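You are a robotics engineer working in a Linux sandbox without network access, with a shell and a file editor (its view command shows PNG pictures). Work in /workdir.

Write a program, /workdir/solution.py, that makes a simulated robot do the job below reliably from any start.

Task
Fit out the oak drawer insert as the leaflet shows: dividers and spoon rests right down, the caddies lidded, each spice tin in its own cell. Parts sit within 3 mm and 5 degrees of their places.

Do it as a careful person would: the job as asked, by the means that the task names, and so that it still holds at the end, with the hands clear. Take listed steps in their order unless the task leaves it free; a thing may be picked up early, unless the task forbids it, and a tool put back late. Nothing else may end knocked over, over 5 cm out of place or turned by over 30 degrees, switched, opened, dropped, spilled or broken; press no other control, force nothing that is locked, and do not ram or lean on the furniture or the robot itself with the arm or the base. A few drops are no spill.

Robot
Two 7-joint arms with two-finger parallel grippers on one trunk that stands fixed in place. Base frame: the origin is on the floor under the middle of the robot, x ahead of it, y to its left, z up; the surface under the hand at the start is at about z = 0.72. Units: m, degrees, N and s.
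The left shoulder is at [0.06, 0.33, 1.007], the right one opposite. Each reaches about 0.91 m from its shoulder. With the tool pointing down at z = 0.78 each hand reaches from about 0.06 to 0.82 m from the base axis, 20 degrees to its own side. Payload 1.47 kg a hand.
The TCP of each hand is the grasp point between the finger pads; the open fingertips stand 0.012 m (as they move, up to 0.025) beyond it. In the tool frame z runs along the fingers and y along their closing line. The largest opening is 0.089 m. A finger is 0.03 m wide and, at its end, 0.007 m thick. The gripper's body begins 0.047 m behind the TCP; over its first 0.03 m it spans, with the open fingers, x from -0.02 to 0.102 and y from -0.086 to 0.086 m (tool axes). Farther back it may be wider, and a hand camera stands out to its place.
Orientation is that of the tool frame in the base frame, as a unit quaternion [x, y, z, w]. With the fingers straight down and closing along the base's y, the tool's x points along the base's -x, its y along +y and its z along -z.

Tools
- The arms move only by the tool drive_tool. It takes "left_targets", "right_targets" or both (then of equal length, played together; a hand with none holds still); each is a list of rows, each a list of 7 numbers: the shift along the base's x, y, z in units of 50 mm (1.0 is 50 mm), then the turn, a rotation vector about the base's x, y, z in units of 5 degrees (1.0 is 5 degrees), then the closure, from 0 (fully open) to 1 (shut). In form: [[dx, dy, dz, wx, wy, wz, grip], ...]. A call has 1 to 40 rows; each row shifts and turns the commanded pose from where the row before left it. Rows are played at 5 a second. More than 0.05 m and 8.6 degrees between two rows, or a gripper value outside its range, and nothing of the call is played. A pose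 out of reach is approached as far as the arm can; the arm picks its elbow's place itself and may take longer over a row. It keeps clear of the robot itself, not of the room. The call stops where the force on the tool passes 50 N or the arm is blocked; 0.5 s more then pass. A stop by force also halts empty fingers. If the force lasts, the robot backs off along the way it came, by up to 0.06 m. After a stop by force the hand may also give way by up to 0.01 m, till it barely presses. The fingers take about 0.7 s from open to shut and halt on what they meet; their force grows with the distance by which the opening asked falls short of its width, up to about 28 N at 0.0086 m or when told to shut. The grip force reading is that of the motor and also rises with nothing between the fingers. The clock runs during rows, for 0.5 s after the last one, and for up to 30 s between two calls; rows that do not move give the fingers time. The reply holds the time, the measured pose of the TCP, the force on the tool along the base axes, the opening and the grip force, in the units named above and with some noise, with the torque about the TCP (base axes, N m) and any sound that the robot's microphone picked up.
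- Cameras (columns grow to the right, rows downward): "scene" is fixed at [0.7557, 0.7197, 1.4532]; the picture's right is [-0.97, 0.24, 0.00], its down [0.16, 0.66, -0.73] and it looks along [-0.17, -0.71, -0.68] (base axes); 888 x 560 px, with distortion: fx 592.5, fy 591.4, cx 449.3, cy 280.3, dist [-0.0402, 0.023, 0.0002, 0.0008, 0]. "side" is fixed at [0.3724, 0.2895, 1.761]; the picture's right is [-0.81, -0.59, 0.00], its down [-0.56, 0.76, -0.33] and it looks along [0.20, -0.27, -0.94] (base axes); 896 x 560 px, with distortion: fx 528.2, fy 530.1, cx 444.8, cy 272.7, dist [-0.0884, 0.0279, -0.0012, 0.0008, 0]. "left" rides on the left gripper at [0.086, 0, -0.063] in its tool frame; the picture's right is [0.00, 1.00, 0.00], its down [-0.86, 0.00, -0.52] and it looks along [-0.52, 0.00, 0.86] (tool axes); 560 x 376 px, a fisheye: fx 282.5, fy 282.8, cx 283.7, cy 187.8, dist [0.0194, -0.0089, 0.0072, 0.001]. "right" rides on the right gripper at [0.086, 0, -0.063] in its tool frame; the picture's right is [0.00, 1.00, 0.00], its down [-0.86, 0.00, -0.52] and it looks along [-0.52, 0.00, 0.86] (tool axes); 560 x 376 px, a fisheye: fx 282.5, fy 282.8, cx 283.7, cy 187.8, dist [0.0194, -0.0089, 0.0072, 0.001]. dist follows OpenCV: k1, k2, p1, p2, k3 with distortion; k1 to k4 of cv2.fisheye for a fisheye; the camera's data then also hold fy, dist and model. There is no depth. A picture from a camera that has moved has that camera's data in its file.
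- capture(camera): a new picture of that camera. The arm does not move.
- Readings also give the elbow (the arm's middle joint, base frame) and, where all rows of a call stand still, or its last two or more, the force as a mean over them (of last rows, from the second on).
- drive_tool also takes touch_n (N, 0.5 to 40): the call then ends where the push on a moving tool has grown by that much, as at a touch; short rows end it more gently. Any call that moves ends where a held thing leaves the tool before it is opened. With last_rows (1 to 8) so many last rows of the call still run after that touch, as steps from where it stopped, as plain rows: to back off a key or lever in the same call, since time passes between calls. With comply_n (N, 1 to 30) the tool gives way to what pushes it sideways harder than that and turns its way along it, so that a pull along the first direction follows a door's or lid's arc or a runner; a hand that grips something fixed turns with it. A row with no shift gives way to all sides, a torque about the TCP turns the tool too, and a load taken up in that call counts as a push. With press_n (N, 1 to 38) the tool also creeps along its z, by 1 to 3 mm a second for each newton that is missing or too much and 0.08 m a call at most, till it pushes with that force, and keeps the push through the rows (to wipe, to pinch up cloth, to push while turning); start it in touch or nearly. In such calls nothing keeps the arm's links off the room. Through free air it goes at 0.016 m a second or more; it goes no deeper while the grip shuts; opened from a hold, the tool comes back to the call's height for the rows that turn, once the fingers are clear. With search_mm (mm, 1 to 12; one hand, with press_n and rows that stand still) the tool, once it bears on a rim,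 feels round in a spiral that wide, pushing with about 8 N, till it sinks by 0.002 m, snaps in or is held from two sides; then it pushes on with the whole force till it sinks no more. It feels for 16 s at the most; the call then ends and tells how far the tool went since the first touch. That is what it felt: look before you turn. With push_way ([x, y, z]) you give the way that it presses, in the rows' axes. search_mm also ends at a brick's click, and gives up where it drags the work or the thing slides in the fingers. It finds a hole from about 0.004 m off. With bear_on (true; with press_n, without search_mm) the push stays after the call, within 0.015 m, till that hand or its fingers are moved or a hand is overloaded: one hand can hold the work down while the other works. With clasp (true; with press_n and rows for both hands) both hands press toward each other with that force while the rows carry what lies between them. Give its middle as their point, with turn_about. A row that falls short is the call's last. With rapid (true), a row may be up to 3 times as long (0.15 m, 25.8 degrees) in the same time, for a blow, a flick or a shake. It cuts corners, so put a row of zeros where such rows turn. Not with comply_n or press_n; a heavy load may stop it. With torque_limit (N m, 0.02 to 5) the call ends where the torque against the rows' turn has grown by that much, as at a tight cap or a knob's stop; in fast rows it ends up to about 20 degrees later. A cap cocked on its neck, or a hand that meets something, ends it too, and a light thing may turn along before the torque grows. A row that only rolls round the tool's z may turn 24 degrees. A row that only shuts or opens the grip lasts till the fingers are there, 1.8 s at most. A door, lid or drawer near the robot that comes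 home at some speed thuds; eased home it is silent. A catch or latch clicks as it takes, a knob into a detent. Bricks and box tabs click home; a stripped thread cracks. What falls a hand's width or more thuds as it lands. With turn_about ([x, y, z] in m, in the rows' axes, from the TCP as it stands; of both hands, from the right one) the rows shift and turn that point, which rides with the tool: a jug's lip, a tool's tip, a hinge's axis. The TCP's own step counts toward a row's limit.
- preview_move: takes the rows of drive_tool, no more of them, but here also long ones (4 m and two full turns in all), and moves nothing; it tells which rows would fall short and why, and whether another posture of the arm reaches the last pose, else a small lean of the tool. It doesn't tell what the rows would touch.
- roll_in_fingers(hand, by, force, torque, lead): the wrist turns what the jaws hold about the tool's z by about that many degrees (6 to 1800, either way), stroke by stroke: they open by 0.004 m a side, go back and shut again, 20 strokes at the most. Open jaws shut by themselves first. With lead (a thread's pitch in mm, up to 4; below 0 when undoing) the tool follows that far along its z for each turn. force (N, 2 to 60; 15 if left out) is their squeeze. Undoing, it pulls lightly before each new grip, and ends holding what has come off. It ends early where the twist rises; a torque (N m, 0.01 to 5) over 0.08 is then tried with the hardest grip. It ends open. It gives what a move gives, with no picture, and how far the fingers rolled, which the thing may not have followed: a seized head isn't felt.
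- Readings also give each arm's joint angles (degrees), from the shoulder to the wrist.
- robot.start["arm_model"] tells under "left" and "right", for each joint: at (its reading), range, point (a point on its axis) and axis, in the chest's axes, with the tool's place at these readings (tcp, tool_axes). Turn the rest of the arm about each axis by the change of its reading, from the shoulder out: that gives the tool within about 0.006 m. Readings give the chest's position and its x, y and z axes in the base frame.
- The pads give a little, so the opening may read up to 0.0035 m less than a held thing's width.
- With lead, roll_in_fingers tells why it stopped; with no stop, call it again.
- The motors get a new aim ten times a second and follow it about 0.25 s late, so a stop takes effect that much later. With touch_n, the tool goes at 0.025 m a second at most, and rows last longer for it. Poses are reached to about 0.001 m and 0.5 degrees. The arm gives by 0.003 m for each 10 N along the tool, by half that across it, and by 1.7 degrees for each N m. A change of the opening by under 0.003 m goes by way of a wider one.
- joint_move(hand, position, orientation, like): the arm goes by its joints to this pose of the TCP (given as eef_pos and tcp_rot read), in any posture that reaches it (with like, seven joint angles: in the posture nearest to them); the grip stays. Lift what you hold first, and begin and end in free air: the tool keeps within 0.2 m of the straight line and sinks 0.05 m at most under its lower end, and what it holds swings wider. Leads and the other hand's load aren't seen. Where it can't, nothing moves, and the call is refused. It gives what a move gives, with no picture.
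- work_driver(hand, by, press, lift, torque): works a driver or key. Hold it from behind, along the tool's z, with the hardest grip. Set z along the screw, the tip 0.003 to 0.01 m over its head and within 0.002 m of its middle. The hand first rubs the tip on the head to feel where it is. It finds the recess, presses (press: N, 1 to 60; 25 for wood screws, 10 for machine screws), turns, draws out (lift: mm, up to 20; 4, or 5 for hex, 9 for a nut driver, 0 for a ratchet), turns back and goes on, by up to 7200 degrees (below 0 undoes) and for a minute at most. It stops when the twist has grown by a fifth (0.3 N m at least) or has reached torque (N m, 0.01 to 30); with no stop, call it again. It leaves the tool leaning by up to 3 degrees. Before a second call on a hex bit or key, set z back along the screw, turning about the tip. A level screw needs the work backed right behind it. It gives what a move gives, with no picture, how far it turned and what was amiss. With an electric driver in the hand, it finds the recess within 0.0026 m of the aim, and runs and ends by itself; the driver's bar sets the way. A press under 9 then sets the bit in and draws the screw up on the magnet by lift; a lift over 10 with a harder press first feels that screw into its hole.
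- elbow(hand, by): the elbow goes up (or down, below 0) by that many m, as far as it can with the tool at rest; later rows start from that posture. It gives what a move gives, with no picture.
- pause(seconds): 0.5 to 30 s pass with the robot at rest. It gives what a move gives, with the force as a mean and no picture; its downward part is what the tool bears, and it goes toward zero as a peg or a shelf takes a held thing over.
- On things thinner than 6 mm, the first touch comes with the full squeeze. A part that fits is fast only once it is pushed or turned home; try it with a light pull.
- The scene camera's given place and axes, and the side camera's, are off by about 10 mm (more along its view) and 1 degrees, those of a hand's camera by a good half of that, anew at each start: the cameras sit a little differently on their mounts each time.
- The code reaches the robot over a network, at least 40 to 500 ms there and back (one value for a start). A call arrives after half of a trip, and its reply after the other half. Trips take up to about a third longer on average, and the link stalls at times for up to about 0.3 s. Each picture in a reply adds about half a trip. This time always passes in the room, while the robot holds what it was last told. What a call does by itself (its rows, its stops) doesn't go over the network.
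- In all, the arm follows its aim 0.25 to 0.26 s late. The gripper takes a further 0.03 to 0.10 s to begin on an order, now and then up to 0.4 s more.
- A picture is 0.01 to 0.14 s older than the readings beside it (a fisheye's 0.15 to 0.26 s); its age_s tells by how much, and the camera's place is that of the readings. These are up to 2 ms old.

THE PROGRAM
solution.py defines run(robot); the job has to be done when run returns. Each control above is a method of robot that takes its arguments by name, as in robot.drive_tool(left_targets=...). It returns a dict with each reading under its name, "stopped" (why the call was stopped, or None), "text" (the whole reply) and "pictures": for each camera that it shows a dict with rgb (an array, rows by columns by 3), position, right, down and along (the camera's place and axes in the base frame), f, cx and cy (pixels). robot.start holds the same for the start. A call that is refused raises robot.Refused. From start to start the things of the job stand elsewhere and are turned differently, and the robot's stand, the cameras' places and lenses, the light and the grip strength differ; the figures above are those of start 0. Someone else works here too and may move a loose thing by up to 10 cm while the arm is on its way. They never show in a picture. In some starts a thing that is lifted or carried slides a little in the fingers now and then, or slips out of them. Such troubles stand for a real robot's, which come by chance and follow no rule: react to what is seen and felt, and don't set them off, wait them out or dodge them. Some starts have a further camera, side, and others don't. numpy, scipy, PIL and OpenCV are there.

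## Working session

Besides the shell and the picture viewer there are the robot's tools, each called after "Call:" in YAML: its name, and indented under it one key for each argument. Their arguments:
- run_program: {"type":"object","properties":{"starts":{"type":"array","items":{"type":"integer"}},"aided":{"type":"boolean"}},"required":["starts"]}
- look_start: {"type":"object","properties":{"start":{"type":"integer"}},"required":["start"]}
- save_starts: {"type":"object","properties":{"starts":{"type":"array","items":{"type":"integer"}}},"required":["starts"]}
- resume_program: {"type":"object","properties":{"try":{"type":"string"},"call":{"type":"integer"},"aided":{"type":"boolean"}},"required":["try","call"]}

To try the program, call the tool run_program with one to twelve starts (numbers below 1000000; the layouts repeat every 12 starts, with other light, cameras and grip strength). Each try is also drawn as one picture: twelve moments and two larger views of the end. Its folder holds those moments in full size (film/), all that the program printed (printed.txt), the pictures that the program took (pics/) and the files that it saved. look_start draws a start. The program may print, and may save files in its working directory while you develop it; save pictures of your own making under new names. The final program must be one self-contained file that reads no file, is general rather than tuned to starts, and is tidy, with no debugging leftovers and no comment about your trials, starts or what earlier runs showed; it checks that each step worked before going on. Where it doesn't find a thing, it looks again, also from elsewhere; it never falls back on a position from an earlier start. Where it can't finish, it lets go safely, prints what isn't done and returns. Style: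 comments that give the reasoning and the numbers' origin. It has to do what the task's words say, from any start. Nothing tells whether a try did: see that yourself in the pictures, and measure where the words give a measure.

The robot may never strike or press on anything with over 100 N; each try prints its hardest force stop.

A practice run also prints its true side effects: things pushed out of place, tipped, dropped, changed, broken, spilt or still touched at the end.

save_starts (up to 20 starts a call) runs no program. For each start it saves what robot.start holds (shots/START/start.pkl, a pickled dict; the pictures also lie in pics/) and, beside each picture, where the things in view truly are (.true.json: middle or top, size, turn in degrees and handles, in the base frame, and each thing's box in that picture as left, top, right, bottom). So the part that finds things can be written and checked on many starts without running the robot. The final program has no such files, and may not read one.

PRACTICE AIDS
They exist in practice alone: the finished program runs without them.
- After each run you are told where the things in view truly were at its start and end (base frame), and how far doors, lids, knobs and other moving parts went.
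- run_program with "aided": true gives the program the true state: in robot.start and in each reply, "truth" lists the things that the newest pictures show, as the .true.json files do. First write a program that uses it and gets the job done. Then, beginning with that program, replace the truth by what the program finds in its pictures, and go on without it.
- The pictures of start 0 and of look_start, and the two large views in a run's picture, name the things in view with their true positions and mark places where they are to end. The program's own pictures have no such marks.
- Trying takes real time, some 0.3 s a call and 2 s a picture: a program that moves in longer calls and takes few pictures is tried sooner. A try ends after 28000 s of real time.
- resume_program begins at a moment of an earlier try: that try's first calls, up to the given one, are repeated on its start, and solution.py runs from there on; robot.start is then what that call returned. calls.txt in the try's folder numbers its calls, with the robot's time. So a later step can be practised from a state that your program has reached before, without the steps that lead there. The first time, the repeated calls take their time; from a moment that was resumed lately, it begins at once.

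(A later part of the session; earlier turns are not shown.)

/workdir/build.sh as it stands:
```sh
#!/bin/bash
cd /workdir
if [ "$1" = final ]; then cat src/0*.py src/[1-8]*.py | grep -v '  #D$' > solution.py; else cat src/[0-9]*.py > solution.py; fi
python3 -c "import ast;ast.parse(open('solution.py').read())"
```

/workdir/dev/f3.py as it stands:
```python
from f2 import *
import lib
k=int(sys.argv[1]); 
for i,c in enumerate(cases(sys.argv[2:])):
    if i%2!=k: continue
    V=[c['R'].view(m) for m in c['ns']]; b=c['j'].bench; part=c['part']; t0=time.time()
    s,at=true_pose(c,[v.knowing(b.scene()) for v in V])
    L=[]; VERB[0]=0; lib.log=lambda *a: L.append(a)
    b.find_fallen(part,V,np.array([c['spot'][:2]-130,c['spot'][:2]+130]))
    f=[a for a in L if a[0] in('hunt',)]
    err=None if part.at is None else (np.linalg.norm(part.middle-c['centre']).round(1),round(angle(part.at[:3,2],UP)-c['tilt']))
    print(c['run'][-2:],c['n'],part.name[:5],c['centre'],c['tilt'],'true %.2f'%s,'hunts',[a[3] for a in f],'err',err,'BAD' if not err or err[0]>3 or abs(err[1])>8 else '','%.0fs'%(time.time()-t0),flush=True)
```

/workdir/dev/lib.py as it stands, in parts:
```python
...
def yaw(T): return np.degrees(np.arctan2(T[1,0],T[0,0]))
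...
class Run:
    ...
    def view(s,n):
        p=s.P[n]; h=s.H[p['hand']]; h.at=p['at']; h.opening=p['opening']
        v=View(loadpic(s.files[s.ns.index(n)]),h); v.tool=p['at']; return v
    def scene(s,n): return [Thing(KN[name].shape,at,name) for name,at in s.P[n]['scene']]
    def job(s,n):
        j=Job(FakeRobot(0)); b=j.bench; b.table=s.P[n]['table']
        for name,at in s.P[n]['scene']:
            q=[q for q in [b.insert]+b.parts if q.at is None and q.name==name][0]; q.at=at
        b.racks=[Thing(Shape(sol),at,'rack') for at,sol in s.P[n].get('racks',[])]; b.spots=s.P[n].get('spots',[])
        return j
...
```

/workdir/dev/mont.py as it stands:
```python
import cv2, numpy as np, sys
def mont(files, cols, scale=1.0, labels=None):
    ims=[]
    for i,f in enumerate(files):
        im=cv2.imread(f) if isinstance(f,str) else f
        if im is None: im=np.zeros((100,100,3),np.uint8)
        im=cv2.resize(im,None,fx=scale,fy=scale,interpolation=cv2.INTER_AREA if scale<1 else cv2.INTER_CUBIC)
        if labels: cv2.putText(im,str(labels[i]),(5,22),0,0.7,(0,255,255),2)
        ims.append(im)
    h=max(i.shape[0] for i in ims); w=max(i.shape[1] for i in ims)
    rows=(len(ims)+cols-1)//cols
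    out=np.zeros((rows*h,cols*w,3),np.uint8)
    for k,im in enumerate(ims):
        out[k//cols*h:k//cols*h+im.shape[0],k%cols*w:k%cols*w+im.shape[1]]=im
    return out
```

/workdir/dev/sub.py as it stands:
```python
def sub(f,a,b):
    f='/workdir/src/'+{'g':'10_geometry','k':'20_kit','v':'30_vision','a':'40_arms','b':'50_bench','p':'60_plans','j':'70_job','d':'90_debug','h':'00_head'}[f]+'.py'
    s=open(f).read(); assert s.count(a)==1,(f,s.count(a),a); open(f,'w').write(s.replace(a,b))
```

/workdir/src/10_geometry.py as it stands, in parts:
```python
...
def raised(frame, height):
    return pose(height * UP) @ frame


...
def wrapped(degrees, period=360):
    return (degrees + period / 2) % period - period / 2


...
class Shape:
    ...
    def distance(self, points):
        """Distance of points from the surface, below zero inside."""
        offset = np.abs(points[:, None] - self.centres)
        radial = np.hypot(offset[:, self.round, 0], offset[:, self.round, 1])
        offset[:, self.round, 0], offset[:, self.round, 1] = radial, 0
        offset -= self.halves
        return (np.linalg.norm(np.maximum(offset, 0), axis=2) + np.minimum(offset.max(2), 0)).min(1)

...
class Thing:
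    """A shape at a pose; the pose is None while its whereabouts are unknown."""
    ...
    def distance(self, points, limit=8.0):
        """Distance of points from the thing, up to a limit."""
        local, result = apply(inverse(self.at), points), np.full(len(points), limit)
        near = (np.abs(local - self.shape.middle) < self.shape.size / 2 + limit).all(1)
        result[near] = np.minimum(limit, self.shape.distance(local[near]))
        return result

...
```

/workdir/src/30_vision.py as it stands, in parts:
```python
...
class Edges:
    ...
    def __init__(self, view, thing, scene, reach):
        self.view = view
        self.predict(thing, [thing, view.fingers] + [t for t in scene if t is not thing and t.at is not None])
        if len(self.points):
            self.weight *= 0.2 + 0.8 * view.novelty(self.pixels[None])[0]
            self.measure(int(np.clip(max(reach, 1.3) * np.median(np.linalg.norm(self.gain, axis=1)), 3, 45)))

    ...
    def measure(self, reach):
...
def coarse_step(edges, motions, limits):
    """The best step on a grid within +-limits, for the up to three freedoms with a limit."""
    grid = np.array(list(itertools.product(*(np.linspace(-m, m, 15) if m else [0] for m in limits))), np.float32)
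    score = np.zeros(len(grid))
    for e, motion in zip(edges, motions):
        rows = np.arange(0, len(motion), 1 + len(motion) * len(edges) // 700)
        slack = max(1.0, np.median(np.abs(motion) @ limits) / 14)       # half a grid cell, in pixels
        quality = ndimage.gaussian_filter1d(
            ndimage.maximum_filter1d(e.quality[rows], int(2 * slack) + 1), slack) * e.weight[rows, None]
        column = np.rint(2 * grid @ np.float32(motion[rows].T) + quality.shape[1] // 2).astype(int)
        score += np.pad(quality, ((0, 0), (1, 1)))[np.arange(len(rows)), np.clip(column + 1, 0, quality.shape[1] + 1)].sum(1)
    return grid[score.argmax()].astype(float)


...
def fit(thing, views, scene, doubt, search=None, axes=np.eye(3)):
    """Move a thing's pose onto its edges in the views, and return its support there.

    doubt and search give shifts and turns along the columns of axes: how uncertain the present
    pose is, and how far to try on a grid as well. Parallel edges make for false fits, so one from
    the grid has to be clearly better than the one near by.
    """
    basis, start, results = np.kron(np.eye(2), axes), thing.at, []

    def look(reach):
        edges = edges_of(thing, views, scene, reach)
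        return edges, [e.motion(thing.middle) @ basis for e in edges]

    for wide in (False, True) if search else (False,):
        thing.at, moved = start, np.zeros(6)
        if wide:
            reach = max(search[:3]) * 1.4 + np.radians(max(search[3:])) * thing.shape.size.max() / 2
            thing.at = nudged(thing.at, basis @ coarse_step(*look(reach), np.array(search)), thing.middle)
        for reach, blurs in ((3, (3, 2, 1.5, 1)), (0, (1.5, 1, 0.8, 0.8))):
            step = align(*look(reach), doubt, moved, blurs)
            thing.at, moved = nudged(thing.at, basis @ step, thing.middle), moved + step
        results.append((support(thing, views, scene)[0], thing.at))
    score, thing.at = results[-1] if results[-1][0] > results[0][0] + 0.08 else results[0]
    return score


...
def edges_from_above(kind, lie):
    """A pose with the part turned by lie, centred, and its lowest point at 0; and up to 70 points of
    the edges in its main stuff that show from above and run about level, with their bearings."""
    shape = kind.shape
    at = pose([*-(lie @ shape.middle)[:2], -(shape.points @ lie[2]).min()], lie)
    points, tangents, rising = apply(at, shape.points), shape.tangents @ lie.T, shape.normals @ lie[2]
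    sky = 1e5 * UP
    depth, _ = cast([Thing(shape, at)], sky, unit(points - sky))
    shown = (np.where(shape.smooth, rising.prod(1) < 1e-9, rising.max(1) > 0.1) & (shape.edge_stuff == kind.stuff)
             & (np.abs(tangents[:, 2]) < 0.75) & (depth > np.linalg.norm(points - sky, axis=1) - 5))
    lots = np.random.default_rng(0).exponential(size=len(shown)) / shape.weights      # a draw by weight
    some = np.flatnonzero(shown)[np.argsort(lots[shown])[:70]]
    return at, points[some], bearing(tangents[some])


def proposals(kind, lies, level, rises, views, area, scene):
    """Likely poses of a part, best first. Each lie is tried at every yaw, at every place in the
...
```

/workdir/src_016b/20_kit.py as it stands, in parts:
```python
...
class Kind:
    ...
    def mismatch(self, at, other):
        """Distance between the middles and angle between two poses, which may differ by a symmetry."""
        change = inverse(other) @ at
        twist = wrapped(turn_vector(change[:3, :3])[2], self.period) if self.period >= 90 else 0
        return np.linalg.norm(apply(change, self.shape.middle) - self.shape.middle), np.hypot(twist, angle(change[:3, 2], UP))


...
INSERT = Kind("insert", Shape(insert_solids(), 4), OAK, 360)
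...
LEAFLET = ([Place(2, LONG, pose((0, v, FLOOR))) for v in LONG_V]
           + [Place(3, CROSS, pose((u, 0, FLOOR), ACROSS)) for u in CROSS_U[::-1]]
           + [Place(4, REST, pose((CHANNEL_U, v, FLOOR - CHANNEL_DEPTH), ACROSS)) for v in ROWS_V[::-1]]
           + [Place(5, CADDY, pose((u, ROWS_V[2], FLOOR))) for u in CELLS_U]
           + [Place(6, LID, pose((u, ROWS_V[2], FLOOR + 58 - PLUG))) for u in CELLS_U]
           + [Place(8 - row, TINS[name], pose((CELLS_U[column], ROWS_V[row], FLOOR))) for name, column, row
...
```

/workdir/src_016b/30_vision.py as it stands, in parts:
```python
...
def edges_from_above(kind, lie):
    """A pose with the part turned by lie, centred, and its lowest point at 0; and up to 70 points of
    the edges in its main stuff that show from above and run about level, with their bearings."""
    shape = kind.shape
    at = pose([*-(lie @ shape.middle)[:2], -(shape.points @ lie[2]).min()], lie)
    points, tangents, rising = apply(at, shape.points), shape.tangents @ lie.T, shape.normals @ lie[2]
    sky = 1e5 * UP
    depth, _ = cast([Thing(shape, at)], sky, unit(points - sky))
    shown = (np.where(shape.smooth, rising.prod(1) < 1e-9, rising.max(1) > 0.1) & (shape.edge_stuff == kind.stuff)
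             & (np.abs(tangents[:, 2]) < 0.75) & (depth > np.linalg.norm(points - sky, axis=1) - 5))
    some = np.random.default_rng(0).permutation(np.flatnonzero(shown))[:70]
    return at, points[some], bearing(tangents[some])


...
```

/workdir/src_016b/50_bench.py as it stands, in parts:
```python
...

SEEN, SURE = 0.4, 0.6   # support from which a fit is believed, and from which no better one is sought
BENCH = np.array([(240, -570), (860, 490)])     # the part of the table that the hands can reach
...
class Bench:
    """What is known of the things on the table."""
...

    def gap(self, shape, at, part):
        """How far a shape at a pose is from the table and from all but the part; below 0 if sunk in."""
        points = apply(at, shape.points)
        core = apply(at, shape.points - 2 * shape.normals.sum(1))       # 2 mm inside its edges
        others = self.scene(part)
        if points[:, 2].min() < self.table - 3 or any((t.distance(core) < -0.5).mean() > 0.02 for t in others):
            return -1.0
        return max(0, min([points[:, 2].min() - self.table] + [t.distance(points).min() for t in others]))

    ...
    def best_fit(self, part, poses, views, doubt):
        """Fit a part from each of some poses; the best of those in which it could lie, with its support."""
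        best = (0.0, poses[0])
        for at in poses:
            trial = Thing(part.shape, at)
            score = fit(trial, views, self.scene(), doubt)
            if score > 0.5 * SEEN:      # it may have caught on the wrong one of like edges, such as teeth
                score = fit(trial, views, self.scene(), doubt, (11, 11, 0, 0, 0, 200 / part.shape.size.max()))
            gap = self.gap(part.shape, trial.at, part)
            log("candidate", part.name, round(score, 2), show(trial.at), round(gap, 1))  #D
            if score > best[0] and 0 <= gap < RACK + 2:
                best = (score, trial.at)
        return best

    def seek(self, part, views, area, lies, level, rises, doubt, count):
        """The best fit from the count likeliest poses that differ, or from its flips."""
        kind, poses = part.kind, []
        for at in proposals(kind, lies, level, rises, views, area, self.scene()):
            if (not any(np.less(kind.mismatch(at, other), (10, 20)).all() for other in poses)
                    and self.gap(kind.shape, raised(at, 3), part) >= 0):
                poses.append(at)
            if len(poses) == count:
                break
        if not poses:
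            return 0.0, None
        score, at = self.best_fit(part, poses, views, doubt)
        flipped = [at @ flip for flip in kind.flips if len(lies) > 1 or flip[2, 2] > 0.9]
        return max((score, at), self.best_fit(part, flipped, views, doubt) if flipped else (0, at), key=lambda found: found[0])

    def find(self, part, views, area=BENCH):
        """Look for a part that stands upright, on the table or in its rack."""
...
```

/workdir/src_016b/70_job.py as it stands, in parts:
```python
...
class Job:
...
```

View /workdir/view/a.png

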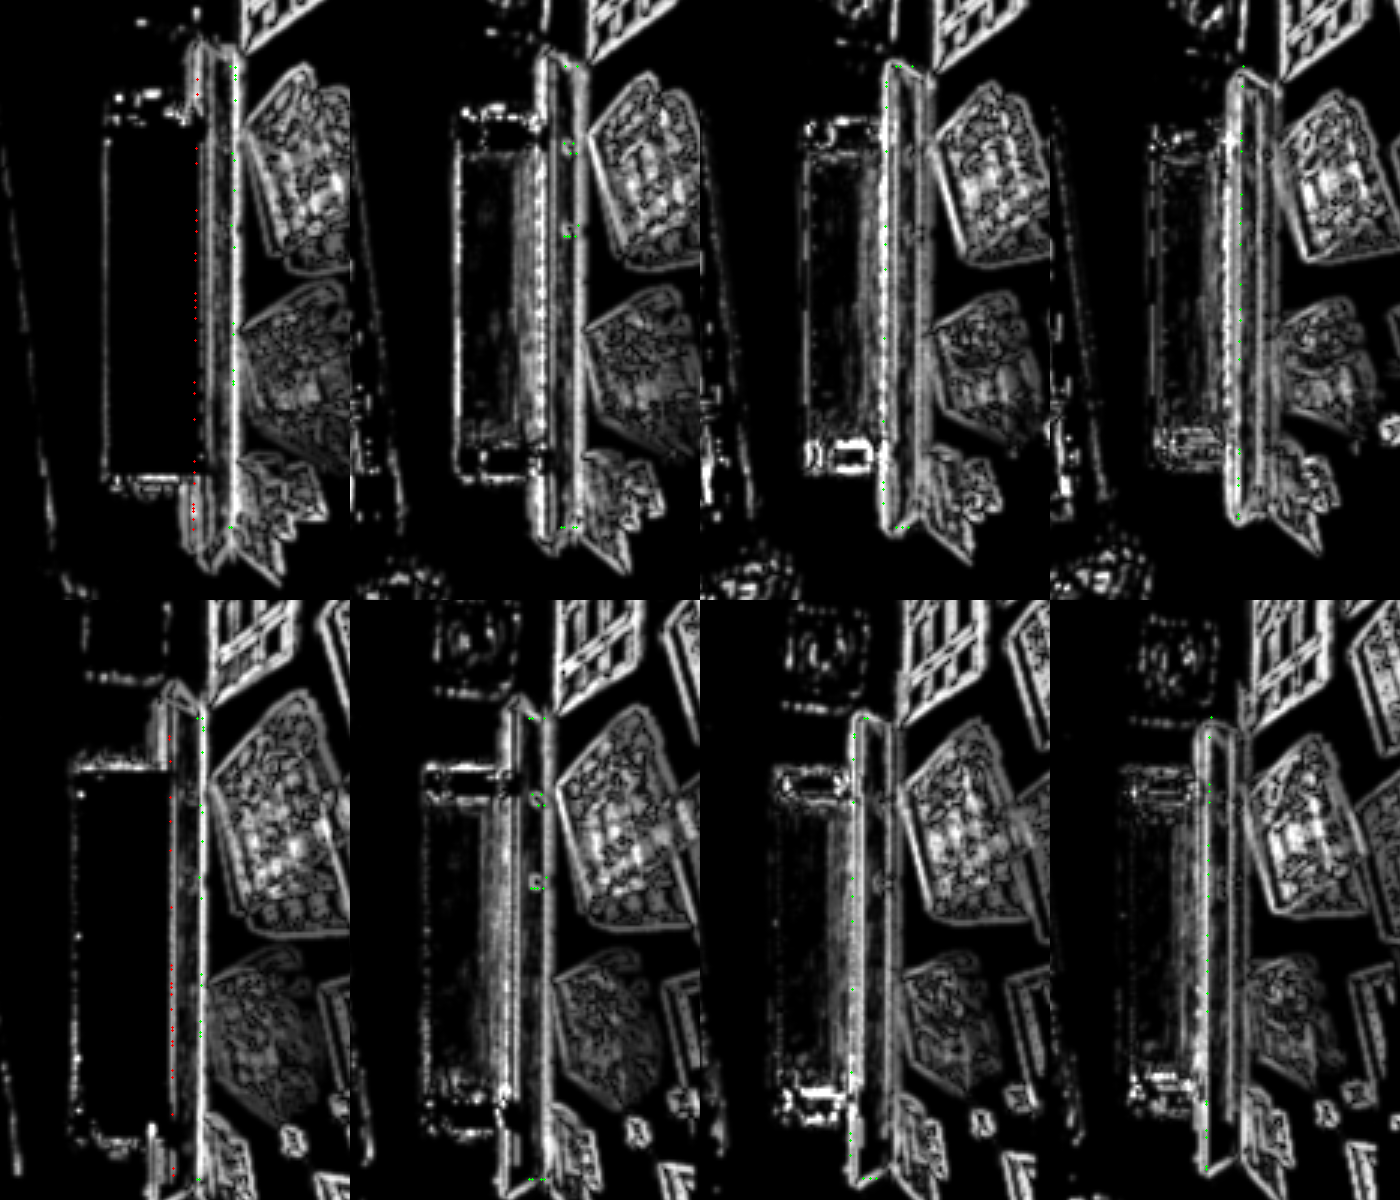

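```bash
cd /workdir/dev; python3 - <<'EOF'
from sub import sub
sub('v','''    lots = np.random.default_rng(0).exponential(size=len(shown)) / shape.weights      # a draw by weight
    some = np.flatnonzero(shown)[np.argsort(lots[shown])[:70]]
''','''    some = np.random.default_rng(0).permutation(np.flatnonzero(shown))[:70]
''')
sub('v','''    grid = np.array(list(itertools.product(*(np.linspace(-m, m, 15) if m else [0] for m in limits))), np.float32)
''','''    steps = 14 if np.count_nonzero(limits) > 1 else 60
    grid = np.array(list(itertools.product(*(np.linspace(-m, m, steps + 1) if m else [0] for m in limits))), np.float32)
''')
sub('v','np.median(np.abs(motion) @ limits) / 14)','np.median(np.abs(motion) @ limits) / steps)')
sub('v','''            reach = max(search[:3]) * 1.4 + np.radians(max(search[3:])) * thing.shape.size.max() / 2
''','''            levers = np.cross((thing.corners - thing.middle)[:, None], (axes * np.radians(search[3:])).T)
            reach = np.linalg.norm(search[:3]) + np.linalg.norm(levers, axis=2).max()
''')
sub('v','''        return len''' if False else '''            self.measure(int(np.clip(max(reach, 1.3) * np.median(np.linalg.norm(self.gain, axis=1)), 3, 45)))''','''            self.measure(int(np.clip(max(reach, 1.3) * np.median(np.linalg.norm(self.gain, axis=1)), 3, 60)))''')
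sub('b','''    def gap(self, shape, at, part):
        """How far a shape at a pose is from the table and from all but the part; below 0 if sunk in."""
''','''    def gap(self, shape, at, part, share=0.02):
        """How far a shape at a pose is from the table and from all but the part; below 0 if more
        than a share of it is sunk in."""
''')
sub('b','(t.distance(core) < -0.5).mean() > 0.02','(t.distance(core) < -0.5).mean() > share')
sub('b','''        best = (0.0, poses[0])
        for at in poses:
            trial = Thing(part.shape, at)
            score = fit(trial, views, self.scene(), doubt)
            if score > 0.5 * SEEN:      # it may have caught on the wrong one of like edges, such as teeth
                score = fit(trial, views, self.scene(), doubt, (11, 11, 0, 0, 0, 200 / part.shape.size.max()))
            gap = self.gap(part.shape, trial.at, part)
''','''        best, scene, length = (0.0, poses[0]), self.scene(), part.shape.size[0]
        trials = [Thing(part.shape, at) for at in poses]
        ranked = sorted(((fit(trial, views, scene, doubt), trial) for trial in trials), key=lambda found: -found[0])
        for score, trial in ranked[:8]:
            # It may have caught on the wrong one of like edges, such as teeth or a board's two faces:
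            # it is shifted about, slid along its length and rolled round that, while that helps.
            before = 0.4 * SEEN
            while score > before + 0.02 and best[0] < CERTAIN:
                before = score
                score = fit(trial, views, scene, doubt, (11, 11, 0, 0, 0, 200 / part.shape.size.max()))
                for search in ((0, 7, 7, 14, 0, 0), (length / 8, 0, 0, 0, 0, 0))[doubt[3] < 1:] * (length > 100):
                    axes = trial.at[:3, :3]
                    score = fit(trial, views, scene, np.abs(np.kron(np.eye(2), axes.T)) @ doubt, search, axes)
            gap = self.gap(part.shape, trial.at, part)
''')
sub('b','self.gap(kind.shape, raised(at, 3), part) >= 0','self.gap(kind.shape, raised(at, 3), part, 0.25) >= 0')
sub('b','SEEN, SURE = 0.4, 0.6 ','SEEN, SURE, CERTAIN = 0.4, 0.6, 0.7 ')
EOF
R=$(cd ../runs; ls -d 016*); (python3 f3.py 0 $R > /tmp/f0.txt & python3 f3.py 1 $R > /tmp/f1.txt; wait); sort /tmp/f0.txt /tmp/f1.txt
```

```text
Traceback (most recent call last):
  File "/workdir/dev/f3.py", line 9, in <module>
    b.find_fallen(part,V,np.array([c['spot'][:2]-130,c['spot'][:2]+130]))
    ~~~~~~~~~~~~~^^^^^^^^^^^^^^^^^^^^^^^^^^^^^^^^^^^^^^^^^^^^^^^^^^^^^^^^
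  File "/workdir/src/50_bench.py", line 162, in find_fallen
    found = self.seek(part, views, area, lies, self.table, rises, doubt, count)
  File "/workdir/src/50_bench.py", line 138, in seek
    score, at = self.best_fit(part, poses, views, doubt)
                ~~~~~~~~~~~~~^^^^^^^^^^^^^^^^^^^^^^^^^^^
  File "/workdir/src/50_bench.py", line 118, in best_fit
    for search in ((0, 7, 7, 14, 0, 0), (length / 8, 0, 0, 0, 0, 0))[doubt[3] < 1:] * (length > 100):
                  ~~~~~~~~~~~~~~~~~~~~~~~~~~~~~~~~~~~~~~~~~~~~~~~~~~~~~~~~~~~~~~~~~~^~~~~~~~~~~~~~~~
TypeError: can't multiply sequence by non-int of type 'numpy.bool'
Traceback (most recent call last):
  File "/workdir/dev/f3.py", line 9, in <module>
    b.find_fallen(part,V,np.array([c['spot'][:2]-130,c['spot'][:2]+130]))
    ~~~~~~~~~~~~~^^^^^^^^^^^^^^^^^^^^^^^^^^^^^^^^^^^^^^^^^^^^^^^^^^^^^^^^
  File "/workdir/src/50_bench.py", line 162, in find_fallen
    found = self.seek(part, views, area, lies, self.table, rises, doubt, count)
  File "/workdir/src/50_bench.py", line 138, in seek
    score, at = self.best_fit(part, poses, views, doubt)
                ~~~~~~~~~~~~~^^^^^^^^^^^^^^^^^^^^^^^^^^^
  File "/workdir/src/50_bench.py", line 118, in best_fit
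    for search in ((0, 7, 7, 14, 0, 0), (length / 8, 0, 0, 0, 0, 0))[doubt[3] < 1:] * (length > 100):
                  ~~~~~~~~~~~~~~~~~~~~~~~~~~~~~~~~~~~~~~~~~~~~~~~~~~~~~~~~~~~~~~~~~~^~~~~~~~~~~~~~~~
TypeError: can't multiply sequence by non-int of type 'numpy.bool'
```

```bash
cd /workdir/dev; python3 - <<'EOF'
from sub import sub
sub('b','''            while score > before + 0.02 and best[0] < CERTAIN:
                before = score
                score = fit(trial, views, scene, doubt, (11, 11, 0, 0, 0, 200 / part.shape.size.max()))
                for search in ((0, 7, 7, 14, 0, 0), (length / 8, 0, 0, 0, 0, 0))[doubt[3] < 1:] * (length > 100):
                    axes = trial.at[:3, :3]
                    score = fit(trial, views, scene, np.abs(np.kron(np.eye(2), axes.T)) @ doubt, search, axes)
''','''            while score > before + 0.02 and best[0] < SURE:
                before, axes = score, trial.at[:3, :3]
                own = np.abs(np.kron(np.eye(2), axes.T)) @ doubt
                fit(trial, views, scene, doubt, (11, 11, 0, 0, 0, 200 / part.shape.size.max()))
                for search in ((0, 7, 7, 14, 0, 0), (length / 8, 0, 0, 0, 0, 0)):
                    score = fit(trial, views, scene, own, tuple(search * (own > 2)), axes)
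''')
sub('b','SEEN, SURE, CERTAIN = 0.4, 0.6, 0.7 ','SEEN, SURE = 0.4, 0.65 ')
EOF
R=$(cd ../runs; ls -d 016*); (python3 f3.py 0 $R > /tmp/f0.txt & python3 f3.py 1 $R > /tmp/f1.txt; wait); sort /tmp/f0.txt /tmp/f1.txt
```

```text
35 237 cross [606. 204. 798.] 0 true 0.74 hunts [0.74] err (1.1, 0)  7s
35 522 lid [ 747. -398.  733.] 0 true 0.73 hunts [0.73] err (0.7, 0)  3s
35 681 curry [ 447. -228.  751.] 0 true 0.75 hunts [0.75] err (0.5, 0)  6s
36 230 cross [598. 188. 798.] 0 true 0.84 hunts [0.84] err (0.4, 0)  6s
36 521 lid [ 723. -233.  733.] 0 true 0.66 hunts [0.66] err (1.1, 0)  5s
37 204 cross [613. 215. 742.] 0 true 0.75 hunts [0.75] err (0.4, 0)  8s
37 220 cross [613. 215. 742.] 0 true 0.69 hunts [0.69] err (0.5, 0)  10s
38 241 cross [596. 219. 754.] 33 true 0.75 hunts [0.39, 0.76] err (0.5, 0)  35s
38 256 cross [596. 219. 754.] 33 true 0.73 hunts [0.0, 0.73] err (0.6, 0)  43s
39 204 cross [609. 114. 780.] 90 true 0.84 hunts [0.84] err (1.4, 0)  6s
39 397 spoon [581. 164. 786.] 90 true 0.59 hunts [0.59, 0.59] err (1.1, 0)  27s
39 617 lid [ 765. -232.  733.] 0 true 0.73 hunts [0.72] err (1.4, 0)  4s
40 152 long  [793. -15. 743.] 90 true 0.62 hunts [0.62, 0.62] err (0.5, 0)  58s
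40 300 cross [611. 268. 761.] 0 true 0.84 hunts [0.84] err (0.4, 0)  6s
41 149 long  [818.  -9. 736.] 124 true 0.80 hunts [0.0, 0.8] err (1.1, 1)  47s
41 169 long  [818.  -9. 736.] 124 true 0.84 hunts [0.37, 0.84] err (1.0, 0)  47s
42 239 cross [615. 277. 761.] 0 true 0.88 hunts [0.88] err (0.5, 0)  5s
42 498 lid [ 691. -102.  803.] 0 true 0.75 hunts [0.75] err (0.3, 0)  6s
```

```bash
cd /workdir/dev; cat > s1.py <<'EOF'
from lib import *
import lib
for run in sys.argv[1:]:
    R=Run(run); n0=R.ns[26]; ref=R.job(n0).bench; t0=time.process_time()
    V=[R.view(n) for n in R.ns[:26]]; b=Bench(); 
    ins=proposals(INSERT,[np.eye(3)],720,0,V[:16],BENCH,[])[0]
    e0=np.linalg.norm((ins-ref.insert.at)[:2,3]),abs(wrapped(yaw(ins)-yaw(ref.insert.at),180))
    b.insert.at=ref.insert.at; b.table=ref.table; L=[]; lib.log=lambda *a: L.append(a)
    for part in 2*sorted(b.parts,key=lambda p:-p.shape.size.prod()):
        if part.at is None: b.find(part,V)
    errs=[(99,99) if p.at is None else min(p.kind.mismatch(p.at,q.at) for q in ref.parts if q.kind is p.kind and q.at is not None) for p in b.parts]
    print(run,'ins',np.round(e0,1),'max',np.round(np.max(errs,0),1),'scores',[a[2] for a in L if a[0]=='find'],'%.0fs'%(time.process_time()-t0),[p.name for p,e in zip(b.parts,errs) if e[0]>1.5 or e[1]>2],flush=True)
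EOF
R=($(cd ../runs; ls -d 015* 016*)); (timeout 570 python3 s1.py ${R[@]:0:6} > /tmp/f0.txt & timeout 570 python3 s1.py ${R[@]:6:6} > /tmp/f1.txt; wait); sort /tmp/f0.txt /tmp/f1.txt; grep ' find ' ../runs/015_start23/log.txt | cut -c1-80
```

```text
015_start23 ins [1.4 0.5] max [0.1 0. ] scores [0.77, 0.74, 0.74, 0.66, 0.67, 0.64, 0.63, 0.64, 0.72, 0.69, 0.65, 0.61, 0.77, 0.72, 0.65] 112s []
015_start24 ins [1.8 0.4] max [0.1 0. ] scores [0.8, 0.7, 0.74, 0.68, 0.68, 0.63, 0.65, 0.65, 0.75, 0.69, 0.68, 0.6, 0.79, 0.76, 0.69] 93s []
015_start25 ins [1.6 0.9] max [0.2 0. ] scores [0.81, 0.82, 0.75, 0.75, 0.73, 0.71, 0.7, 0.66, 0.74, 0.72, 0.63, 0.59, 0.79, 0.76, 0.76] 108s []
015_start26 ins [0.9 0.6] max [0.1 0. ] scores [0.76, 0.75, 0.76, 0.57, 0.63, 0.55, 0.6, 0.64, 0.67, 0.65, 0.55, 0.57, 0.76, 0.73, 0.65] 119s []
015_start29 ins [1.6 0.1] max [0.1 0. ] scores [0.8, 0.76, 0.78, 0.69, 0.7, 0.68, 0.65, 0.64, 0.71, 0.68, 0.63, 0.61, 0.78, 0.76, 0.67] 102s []
015_start30 ins [1.4 0.2] max [0. 0.] scores [0.73, 0.71, 0.71, 0.61, 0.62, 0.62, 0.55, 0.58, 0.6, 0.54, 0.59, 0.62, 0.76, 0.74, 0.69] 126s []
015_start31 ins [1.2 0.5] max [0.1 0. ] scores [0.81, 0.73, 0.75, 0.73, 0.71, 0.69, 0.65, 0.6, 0.69, 0.68, 0.58, 0.5, 0.75, 0.7, 0.67] 130s []
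015_start32 ins [0.1 0.8] max [0.1 0. ] scores [0.7, 0.68, 0.74, 0.61, 0.62, 0.58, 0.5, 0.57, 0.64, 0.61, 0.6, 0.56, 0.67, 0.64, 0.62] 146s []
 148.0 c100 cpu7 find caddy 0.77 635.9 -401.8 719.7 yaw 1.5 tilt 0.0
 148.0 c100 cpu9 find caddy 0.74 697.0 -294.8 720.0 yaw 0.0 tilt 0.0
 148.0 c100 cpu11 find pepper tin 0.74 402.6 -308.1 718.9 yaw 8.9 tilt 0.0
 148.0 c100 cpu12 find paprika tin 0.66 611.0 -292.3 720.1 yaw 4.6 tilt 0.0
 148.0 c100 cpu14 find thyme tin 0.67 525.2 -374.3 718.9 yaw 1.3 tilt 0.0
 148.0 c100 cpu15 find curry tin 0.64 500.8 -280.6 720.2 yaw 4.2 tilt 0.0
 148.0 c100 cpu21 find long divider 0.68 792.6 -10.3 725.2 yaw -90.0 tilt 0.0
 148.0 c100 cpu28 find long divider 0.65 750.6 -10.3 725.3 yaw -89.9 tilt 0.0
 148.0 c100 cpu31 find lid 0.72 751.2 -399.6 720.6 yaw 89.0 tilt 0.0
 148.0 c100 cpu33 find lid 0.69 788.2 -280.9 720.6 yaw 3.4 tilt 0.0
 148.0 c100 cpu38 find cross divider 0.7 615.3 289.8 725.1 yaw 0.1 tilt 0.0
 148.0 c100 cpu44 find cross divider 0.64 615.2 245.8 725.2 yaw 0.1 tilt 0.0
 148.0 c100 cpu48 find spoon rest 0.77 454.8 271.6 719.3 yaw 33.4 tilt 0.0
 148.0 c100 cpu52 find spoon rest 0.72 757.0 389.8 719.5 yaw 158.1 tilt 0.0
 148.0 c100 cpu56 find spoon rest 0.65 625.0 371.2 719.4 yaw 17.2 tilt 0.0
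```

```bash
cd /workdir/dev; python3 -m cProfile -s tottime s1.py 015_start27 | head -24 | cut -c1-170
```

```text
015_start27 ins [1.4 0.4] max [0.1 0. ] scores [0.74, 0.63, 0.77, 0.58, 0.57, 0.56, 0.6, 0.62, 0.61, 0.57, 0.62, 0.6, 0.74, 0.72, 0.7] 166s []
         31940793 function calls (31918930 primitive calls) in 162.183 seconds

   Ordered by: internal time

   ncalls  tottime  percall  cumtime  percall filename:lineno(function)
  2180884   43.517    0.000   43.517    0.000 {method 'reduce' of 'numpy.ufunc' objects}
    34030   10.397    0.000   59.186    0.002 10_geometry.py:190(cast)
    33462    9.661    0.000   88.626    0.003 30_vision.py:132(predict)
    40193    8.660    0.000   20.574    0.001 10_geometry.py:146(cast)
    81340    7.502    0.000    7.502    0.000 {remap}
    19515    5.600    0.000   25.191    0.001 30_vision.py:163(measure)
   362779    4.993    0.000    5.381    0.000 shape_base.py:380(stack)
    19921    4.885    0.000   15.196    0.001 30_vision.py:9(likeness)
   101490    4.650    0.000   10.929    0.000 30_vision.py:95(project)
   359130    4.344    0.000    7.614    0.000 30_vision.py:5(ramp)
   495910    4.204    0.000    4.300    0.000 10_geometry.py:38(apply)
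      406    3.617    0.009   20.787    0.051 30_vision.py:79(outlines)
   235338    3.349    0.000    4.769    0.000 _polynomial_impl.py:711(polyval)
   367881    2.886    0.000   10.618    0.000 _linalg.py:2623(norm)
   381912    2.261    0.000    2.274    0.000 _methods.py:98(_clip)
    78060    2.091    0.000    6.101    0.000 30_vision.py:167(<genexpr>)
   447777    2.073    0.000    4.743    0.000 10_geometry.py:34(inverse)
    49790    1.846    0.000    2.153    0.000 30_vision.py:183(match)
```

```bash
cd /workdir/dev; cat st.py; cat score.py | head -40; grep -v '  >' ../runs/015_start23/log.txt | grep -v candidate | sed -n 32,75p | cut -c1-170
```

```text
import re,glob,sys,collections
import numpy as np
C=collections.defaultdict(list); acc=collections.defaultdict(list); hf=collections.defaultdict(list)
for f in sorted(sum([glob.glob(f'/workdir/runs/{a}*/log.txt') for a in sys.argv[1:]],[])):
    s=f.split('start')[1].split('/')[0]
    for blk in re.split(r'==== ',open(f).read())[1:]:
        m=re.match(r'step \d+ (.*)',blk)
        if m:
            k=m.group(1).split()[-1] if 'tin' in m.group(1) else m.group(1); n=blk.count('confirm insert') if 'MISHAP' not in blk else blk.split('MISHAP')[0].count('confirm insert')
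            C[k].append((s,n))
            for x in re.findall(r'hand fit ([\d.]+) ([\d.]+)',blk)[:1]: hf[k].append((float(x[0]),float(x[1]),s))
        else:
            for name,d,a in re.findall(r'accept (.*?) \[\s*([\d.]+)\s+([\d.]+)',blk.split('search')[0]): acc[name.split()[-1] if 'tin' in name else name].append((float(d),float(a)))
for k,v in C.items():
    h=np.array([x[:2] for x in hf[k]] or [[0,0]])
    print(k,len(v),'retries',[x for x in v if x[1]>1],'| inspect max',np.max(acc[k],0),'mean',np.mean(acc[k],0).round(1),'| fit p10',np.percentile(h[:,0],10).round(2),'slides',[x[1:] for x in hf[k] if x[1]>2.8])
from lib import *
import ast
for d in sorted(sum([glob.glob(f'/workdir/runs/{a}*') for a in sys.argv[1:]],[])):
    try: P=pics(os.path.basename(d))
    except Exception: continue
    last={}
    T=None
    for p in P.values():
        if p['truth']:
            for t in p['truth']:
                c=np.array(t['centre'])*1e3
                last.setdefault(t['name'],[]).append((c,t['yaw'],t['tilt']))
    if not last: continue
    c,y,_=last['oak drawer insert'][-1]; I=pose([c[0],c[1],720],turn(0,0,y)); out=[]
    for step,kind,seat in LEAFLET:
        name=[k for k,v in KD.items() if v is kind][0]; m=apply(I@seat,kind.shape.middle)
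        near=[e for e in last[name] if np.linalg.norm(e[0]-m)<20]
        out.append(kind.name[:2]+(' %.1f'%np.linalg.norm(near[-1][0]-m) if near else ' --'))
    print(os.path.basename(d),*out)
 148.0 c100 cpu56 find spoon rest 0.65 625.0 371.2 719.4 yaw 17.2 tilt 0.0
 148.0 c100 cpu56 ==== step 0 long divider
 148.0 c100 cpu56 accept long divider [213.07   9.23] [ 37.7 209.6  -6.7]
 148.0 c100 cpu57 plan long divider 14.9 8 {'left': (array([-90., -15.,  -0.]), array([-162.,    0.,   49.])), 'right': (array([90., 15.,  0.]), array([162.,   0.,  49.])
 190.6 c107 cpu57 confirm long divider 0.81 [-0.29, -0.07, 0.06, 0.0, -0.0, 0.09]
 202.8 c113 cpu57 DROPS set()
 208.9 c118 cpu57 confirm insert 0.83 [-0.21, -0.17, 0.05, -0.0, -0.0, 0.05]
 211.7 c119 cpu57 settle [-0.21, -0.94, -1.19, -0.02, -0.13, -0.13]
 212.8 c120 cpu57 settle [0.43, 0.21, -0.19, 0.11, -0.0, -0.19]
 217.5 c121 cpu57 lowered True 21.37 [-0.46, -0.2, 20.94, 0.15, -0.13, -0.1] [array([-0.1, -1.6,  0. ]), array([-0.5,  3.1, -1.1])]
 221.6 c122 cpu57 lowered True 0.6 [-0.05, -0.22, 0.59, 0.01, -0.03, 0.05] [array([0.7, 0.8, 0.2]), array([-3.2,  2.4,  1.3])]
 231.8 c129 cpu57 measure long divider 0.85 [0.2, -0.73, 0.0, 0.0, 0.0, 0.22]
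 231.8 c129 cpu57 accept long divider [0.76 0.22] [0.8 0.1 0. ]
 231.8 c129 cpu57 ==== step 1 long divider
 231.8 c129 cpu57 accept long divider [187.74   9.3 ] [ 44.5 182.3  -6.9]
 231.8 c129 cpu57 plan long divider 31.1 8 {'left': (array([-90., -15.,  -0.]), array([-162.,    0.,   49.])), 'right': (array([90., 15.,  0.]), array([162.,   0.,  49.])
 242.4 c138 cpu58 confirm long divider 0.76 [-0.25, -0.27, 0.07, -0.0, -0.0, 0.09]
 260.4 c149 cpu58 confirm insert 0.82 [-0.03, 0.2, -0.01, 0.0, -0.0, 0.07]
 263.4 c150 cpu58 settle [-0.6, 0.23, -0.05, 0.09, -0.02, -0.01]
 264.5 c151 cpu58 settle [-0.16, -0.25, 0.4, 0.05, -0.13, 0.12]
 272.1 c152 cpu58 lowered True 0.24 [0.2, -0.37, 0.0, -0.08, 0.07, -0.08] [array([-0.9, -1.5, -0.5]), array([0.2, 0.3, 0.2])]
 281.4 c159 cpu58 measure long divider 0.87 [0.24, 0.23, 0.0, 0.0, -0.0, -0.06]
 281.4 c159 cpu58 accept long divider [0.33 0.06] [-0.2  0.3  0. ]
 281.4 c159 cpu58 ==== inspect 2
 324.0 c183 cpu59 confirm insert 0.83 [0.21, -0.16, -0.28, 0.0, -0.0, -0.09]
 324.0 c183 cpu59 measure long divider 0.87 [-0.09, 0.45, -0.13, -0.04, 0.22, 0.03]
 324.0 c183 cpu59 accept long divider [0.75 0.22] [-0.7  0.3 -0.1]
 324.0 c183 cpu59 measure long divider 0.91 [-0.24, 0.32, -0.27, 0.03, 0.19, -0.13]
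 324.0 c183 cpu59 accept long divider [0.5  0.21] [ 0.4 -0.1 -0.3]
 324.0 c183 cpu59 ==== step 2 cross divider
 324.0 c183 cpu59 accept cross divider [370.48   9.24] [ 83.  361.   -6.6]
 324.0 c183 cpu62 plan cross divider 7.2 8 {'left': (array([ 0.,  0., -8.]), array([-2.,  0., 47.]))}
 335.4 c187 cpu62 confirm cross divider 0.91 [-0.12, -0.15, -0.01, 0.0, -0.0, -0.03]
 352.7 c195 cpu63 confirm insert 0.89 [-0.46, 0.03, -0.02, 0.0, -0.0, 0.01]
 359.9 c199 cpu63 hand fit 0.76 2.2 [-0.3 -0.   0.7  0.   0.7 -0. ]
 362.5 c200 cpu63 settle [-0.89, -0.77, 0.32, -0.21, -0.08, 0.12]
 363.6 c201 cpu63 settle [-0.49, 0.33, 0.12, -0.21, -0.08, 0.12]
 371.2 c202 cpu63 lowered True 0.3 [0.6, 0.21, -0.21, -0.11, -0.3, -0.02] [array([ 0.7,  0.1, -0.4])]
 378.8 c207 cpu63 measure cross divider 0.87 [0.4, -0.25, 0.0, 0.0, -0.0, -0.05]
 378.8 c207 cpu63 accept cross divider [0.47 0.05] [ 0.4 -0.3  0. ]
 378.8 c207 cpu63 ==== step 3 cross divider
 378.8 c207 cpu63 accept cross divider [347.39   9.23] [ 90.7 335.3  -6.7]
 378.8 c207 cpu63 plan cross divider 6.2 8 {'left': (array([ 0.,  0., -0.]), array([ 0., -0., 47.]))}
 392.3 c214 cpu64 confirm cross divider 0.79 [-0.45, -0.44, 0.01, 0.0, 0.0, -0.09]
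```

```bash
cd /workdir/dev; python3 - <<'EOF'
from sub import sub
sub('b','while score > before + 0.02 and best[0] < SURE:','while score > max(before + 0.02, 0.6 * best[0]) and best[0] < SURE:')
sub('d','DROPS = [((0,1),.5),((2,3),1),((9,10),.7),((4,5,6),.3)]','DROPS = [((0,1),.6),((2,),.9),((3,),.9)]\nSTOP = 3')
sub('d','Job.__init__ = _hook','''Job.__init__ = _hook
LEAFLET_ALL = LEAFLET
_undone = Job.undone
Job.undone = lambda self: [n for n in _undone(self) if LEAFLET[n].step <= STOP]''')
sub('d','(0.3 if n < 4 else 1)','(0.5 if n < 4 else 1)')
EOF
R=$(cd ../runs; ls -d 016*); (python3 f3.py 0 $R > /tmp/f0.txt & python3 f3.py 1 $R > /tmp/f1.txt; wait); sort /tmp/f0.txt /tmp/f1.txt | cut -c1-120; cd ..; ./build.sh
```

```text
35 237 cross [606. 204. 798.] 0 true 0.74 hunts [0.74] err (1.1, 0)  10s
35 522 lid [ 747. -398.  733.] 0 true 0.73 hunts [0.73] err (0.7, 0)  4s
35 681 curry [ 447. -228.  751.] 0 true 0.75 hunts [0.75] err (0.5, 0)  8s
36 230 cross [598. 188. 798.] 0 true 0.84 hunts [0.84] err (0.4, 0)  7s
36 521 lid [ 723. -233.  733.] 0 true 0.66 hunts [0.66] err (1.1, 0)  7s
37 204 cross [613. 215. 742.] 0 true 0.75 hunts [0.75] err (0.4, 0)  11s
37 220 cross [613. 215. 742.] 0 true 0.69 hunts [0.69] err (0.5, 0)  15s
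38 241 cross [596. 219. 754.] 33 true 0.75 hunts [0.39, 0.76] err (0.5, 0)  51s
38 256 cross [596. 219. 754.] 33 true 0.73 hunts [0.0, 0.73] err (0.6, 0)  63s
39 204 cross [609. 114. 780.] 90 true 0.84 hunts [0.84] err (1.4, 0)  10s
39 397 spoon [581. 164. 786.] 90 true 0.59 hunts [0.59, 0.59] err (1.1, 0)  26s
39 617 lid [ 765. -232.  733.] 0 true 0.73 hunts [0.72] err (1.4, 0)  5s
40 152 long  [793. -15. 743.] 90 true 0.62 hunts [0.62, 0.62] err (0.5, 0)  72s
40 300 cross [611. 268. 761.] 0 true 0.84 hunts [0.84] err (0.4, 0)  7s
41 149 long  [818.  -9. 736.] 124 true 0.80 hunts [0.0, 0.8] err (1.1, 1)  68s
41 169 long  [818.  -9. 736.] 124 true 0.84 hunts [0.37, 0.84] err (1.0, 0)  76s
42 239 cross [615. 277. 761.] 0 true 0.88 hunts [0.88] err (0.5, 0)  8s
42 498 lid [ 691. -102.  803.] 0 true 0.75 hunts [0.75] err (0.3, 0)  9s
```

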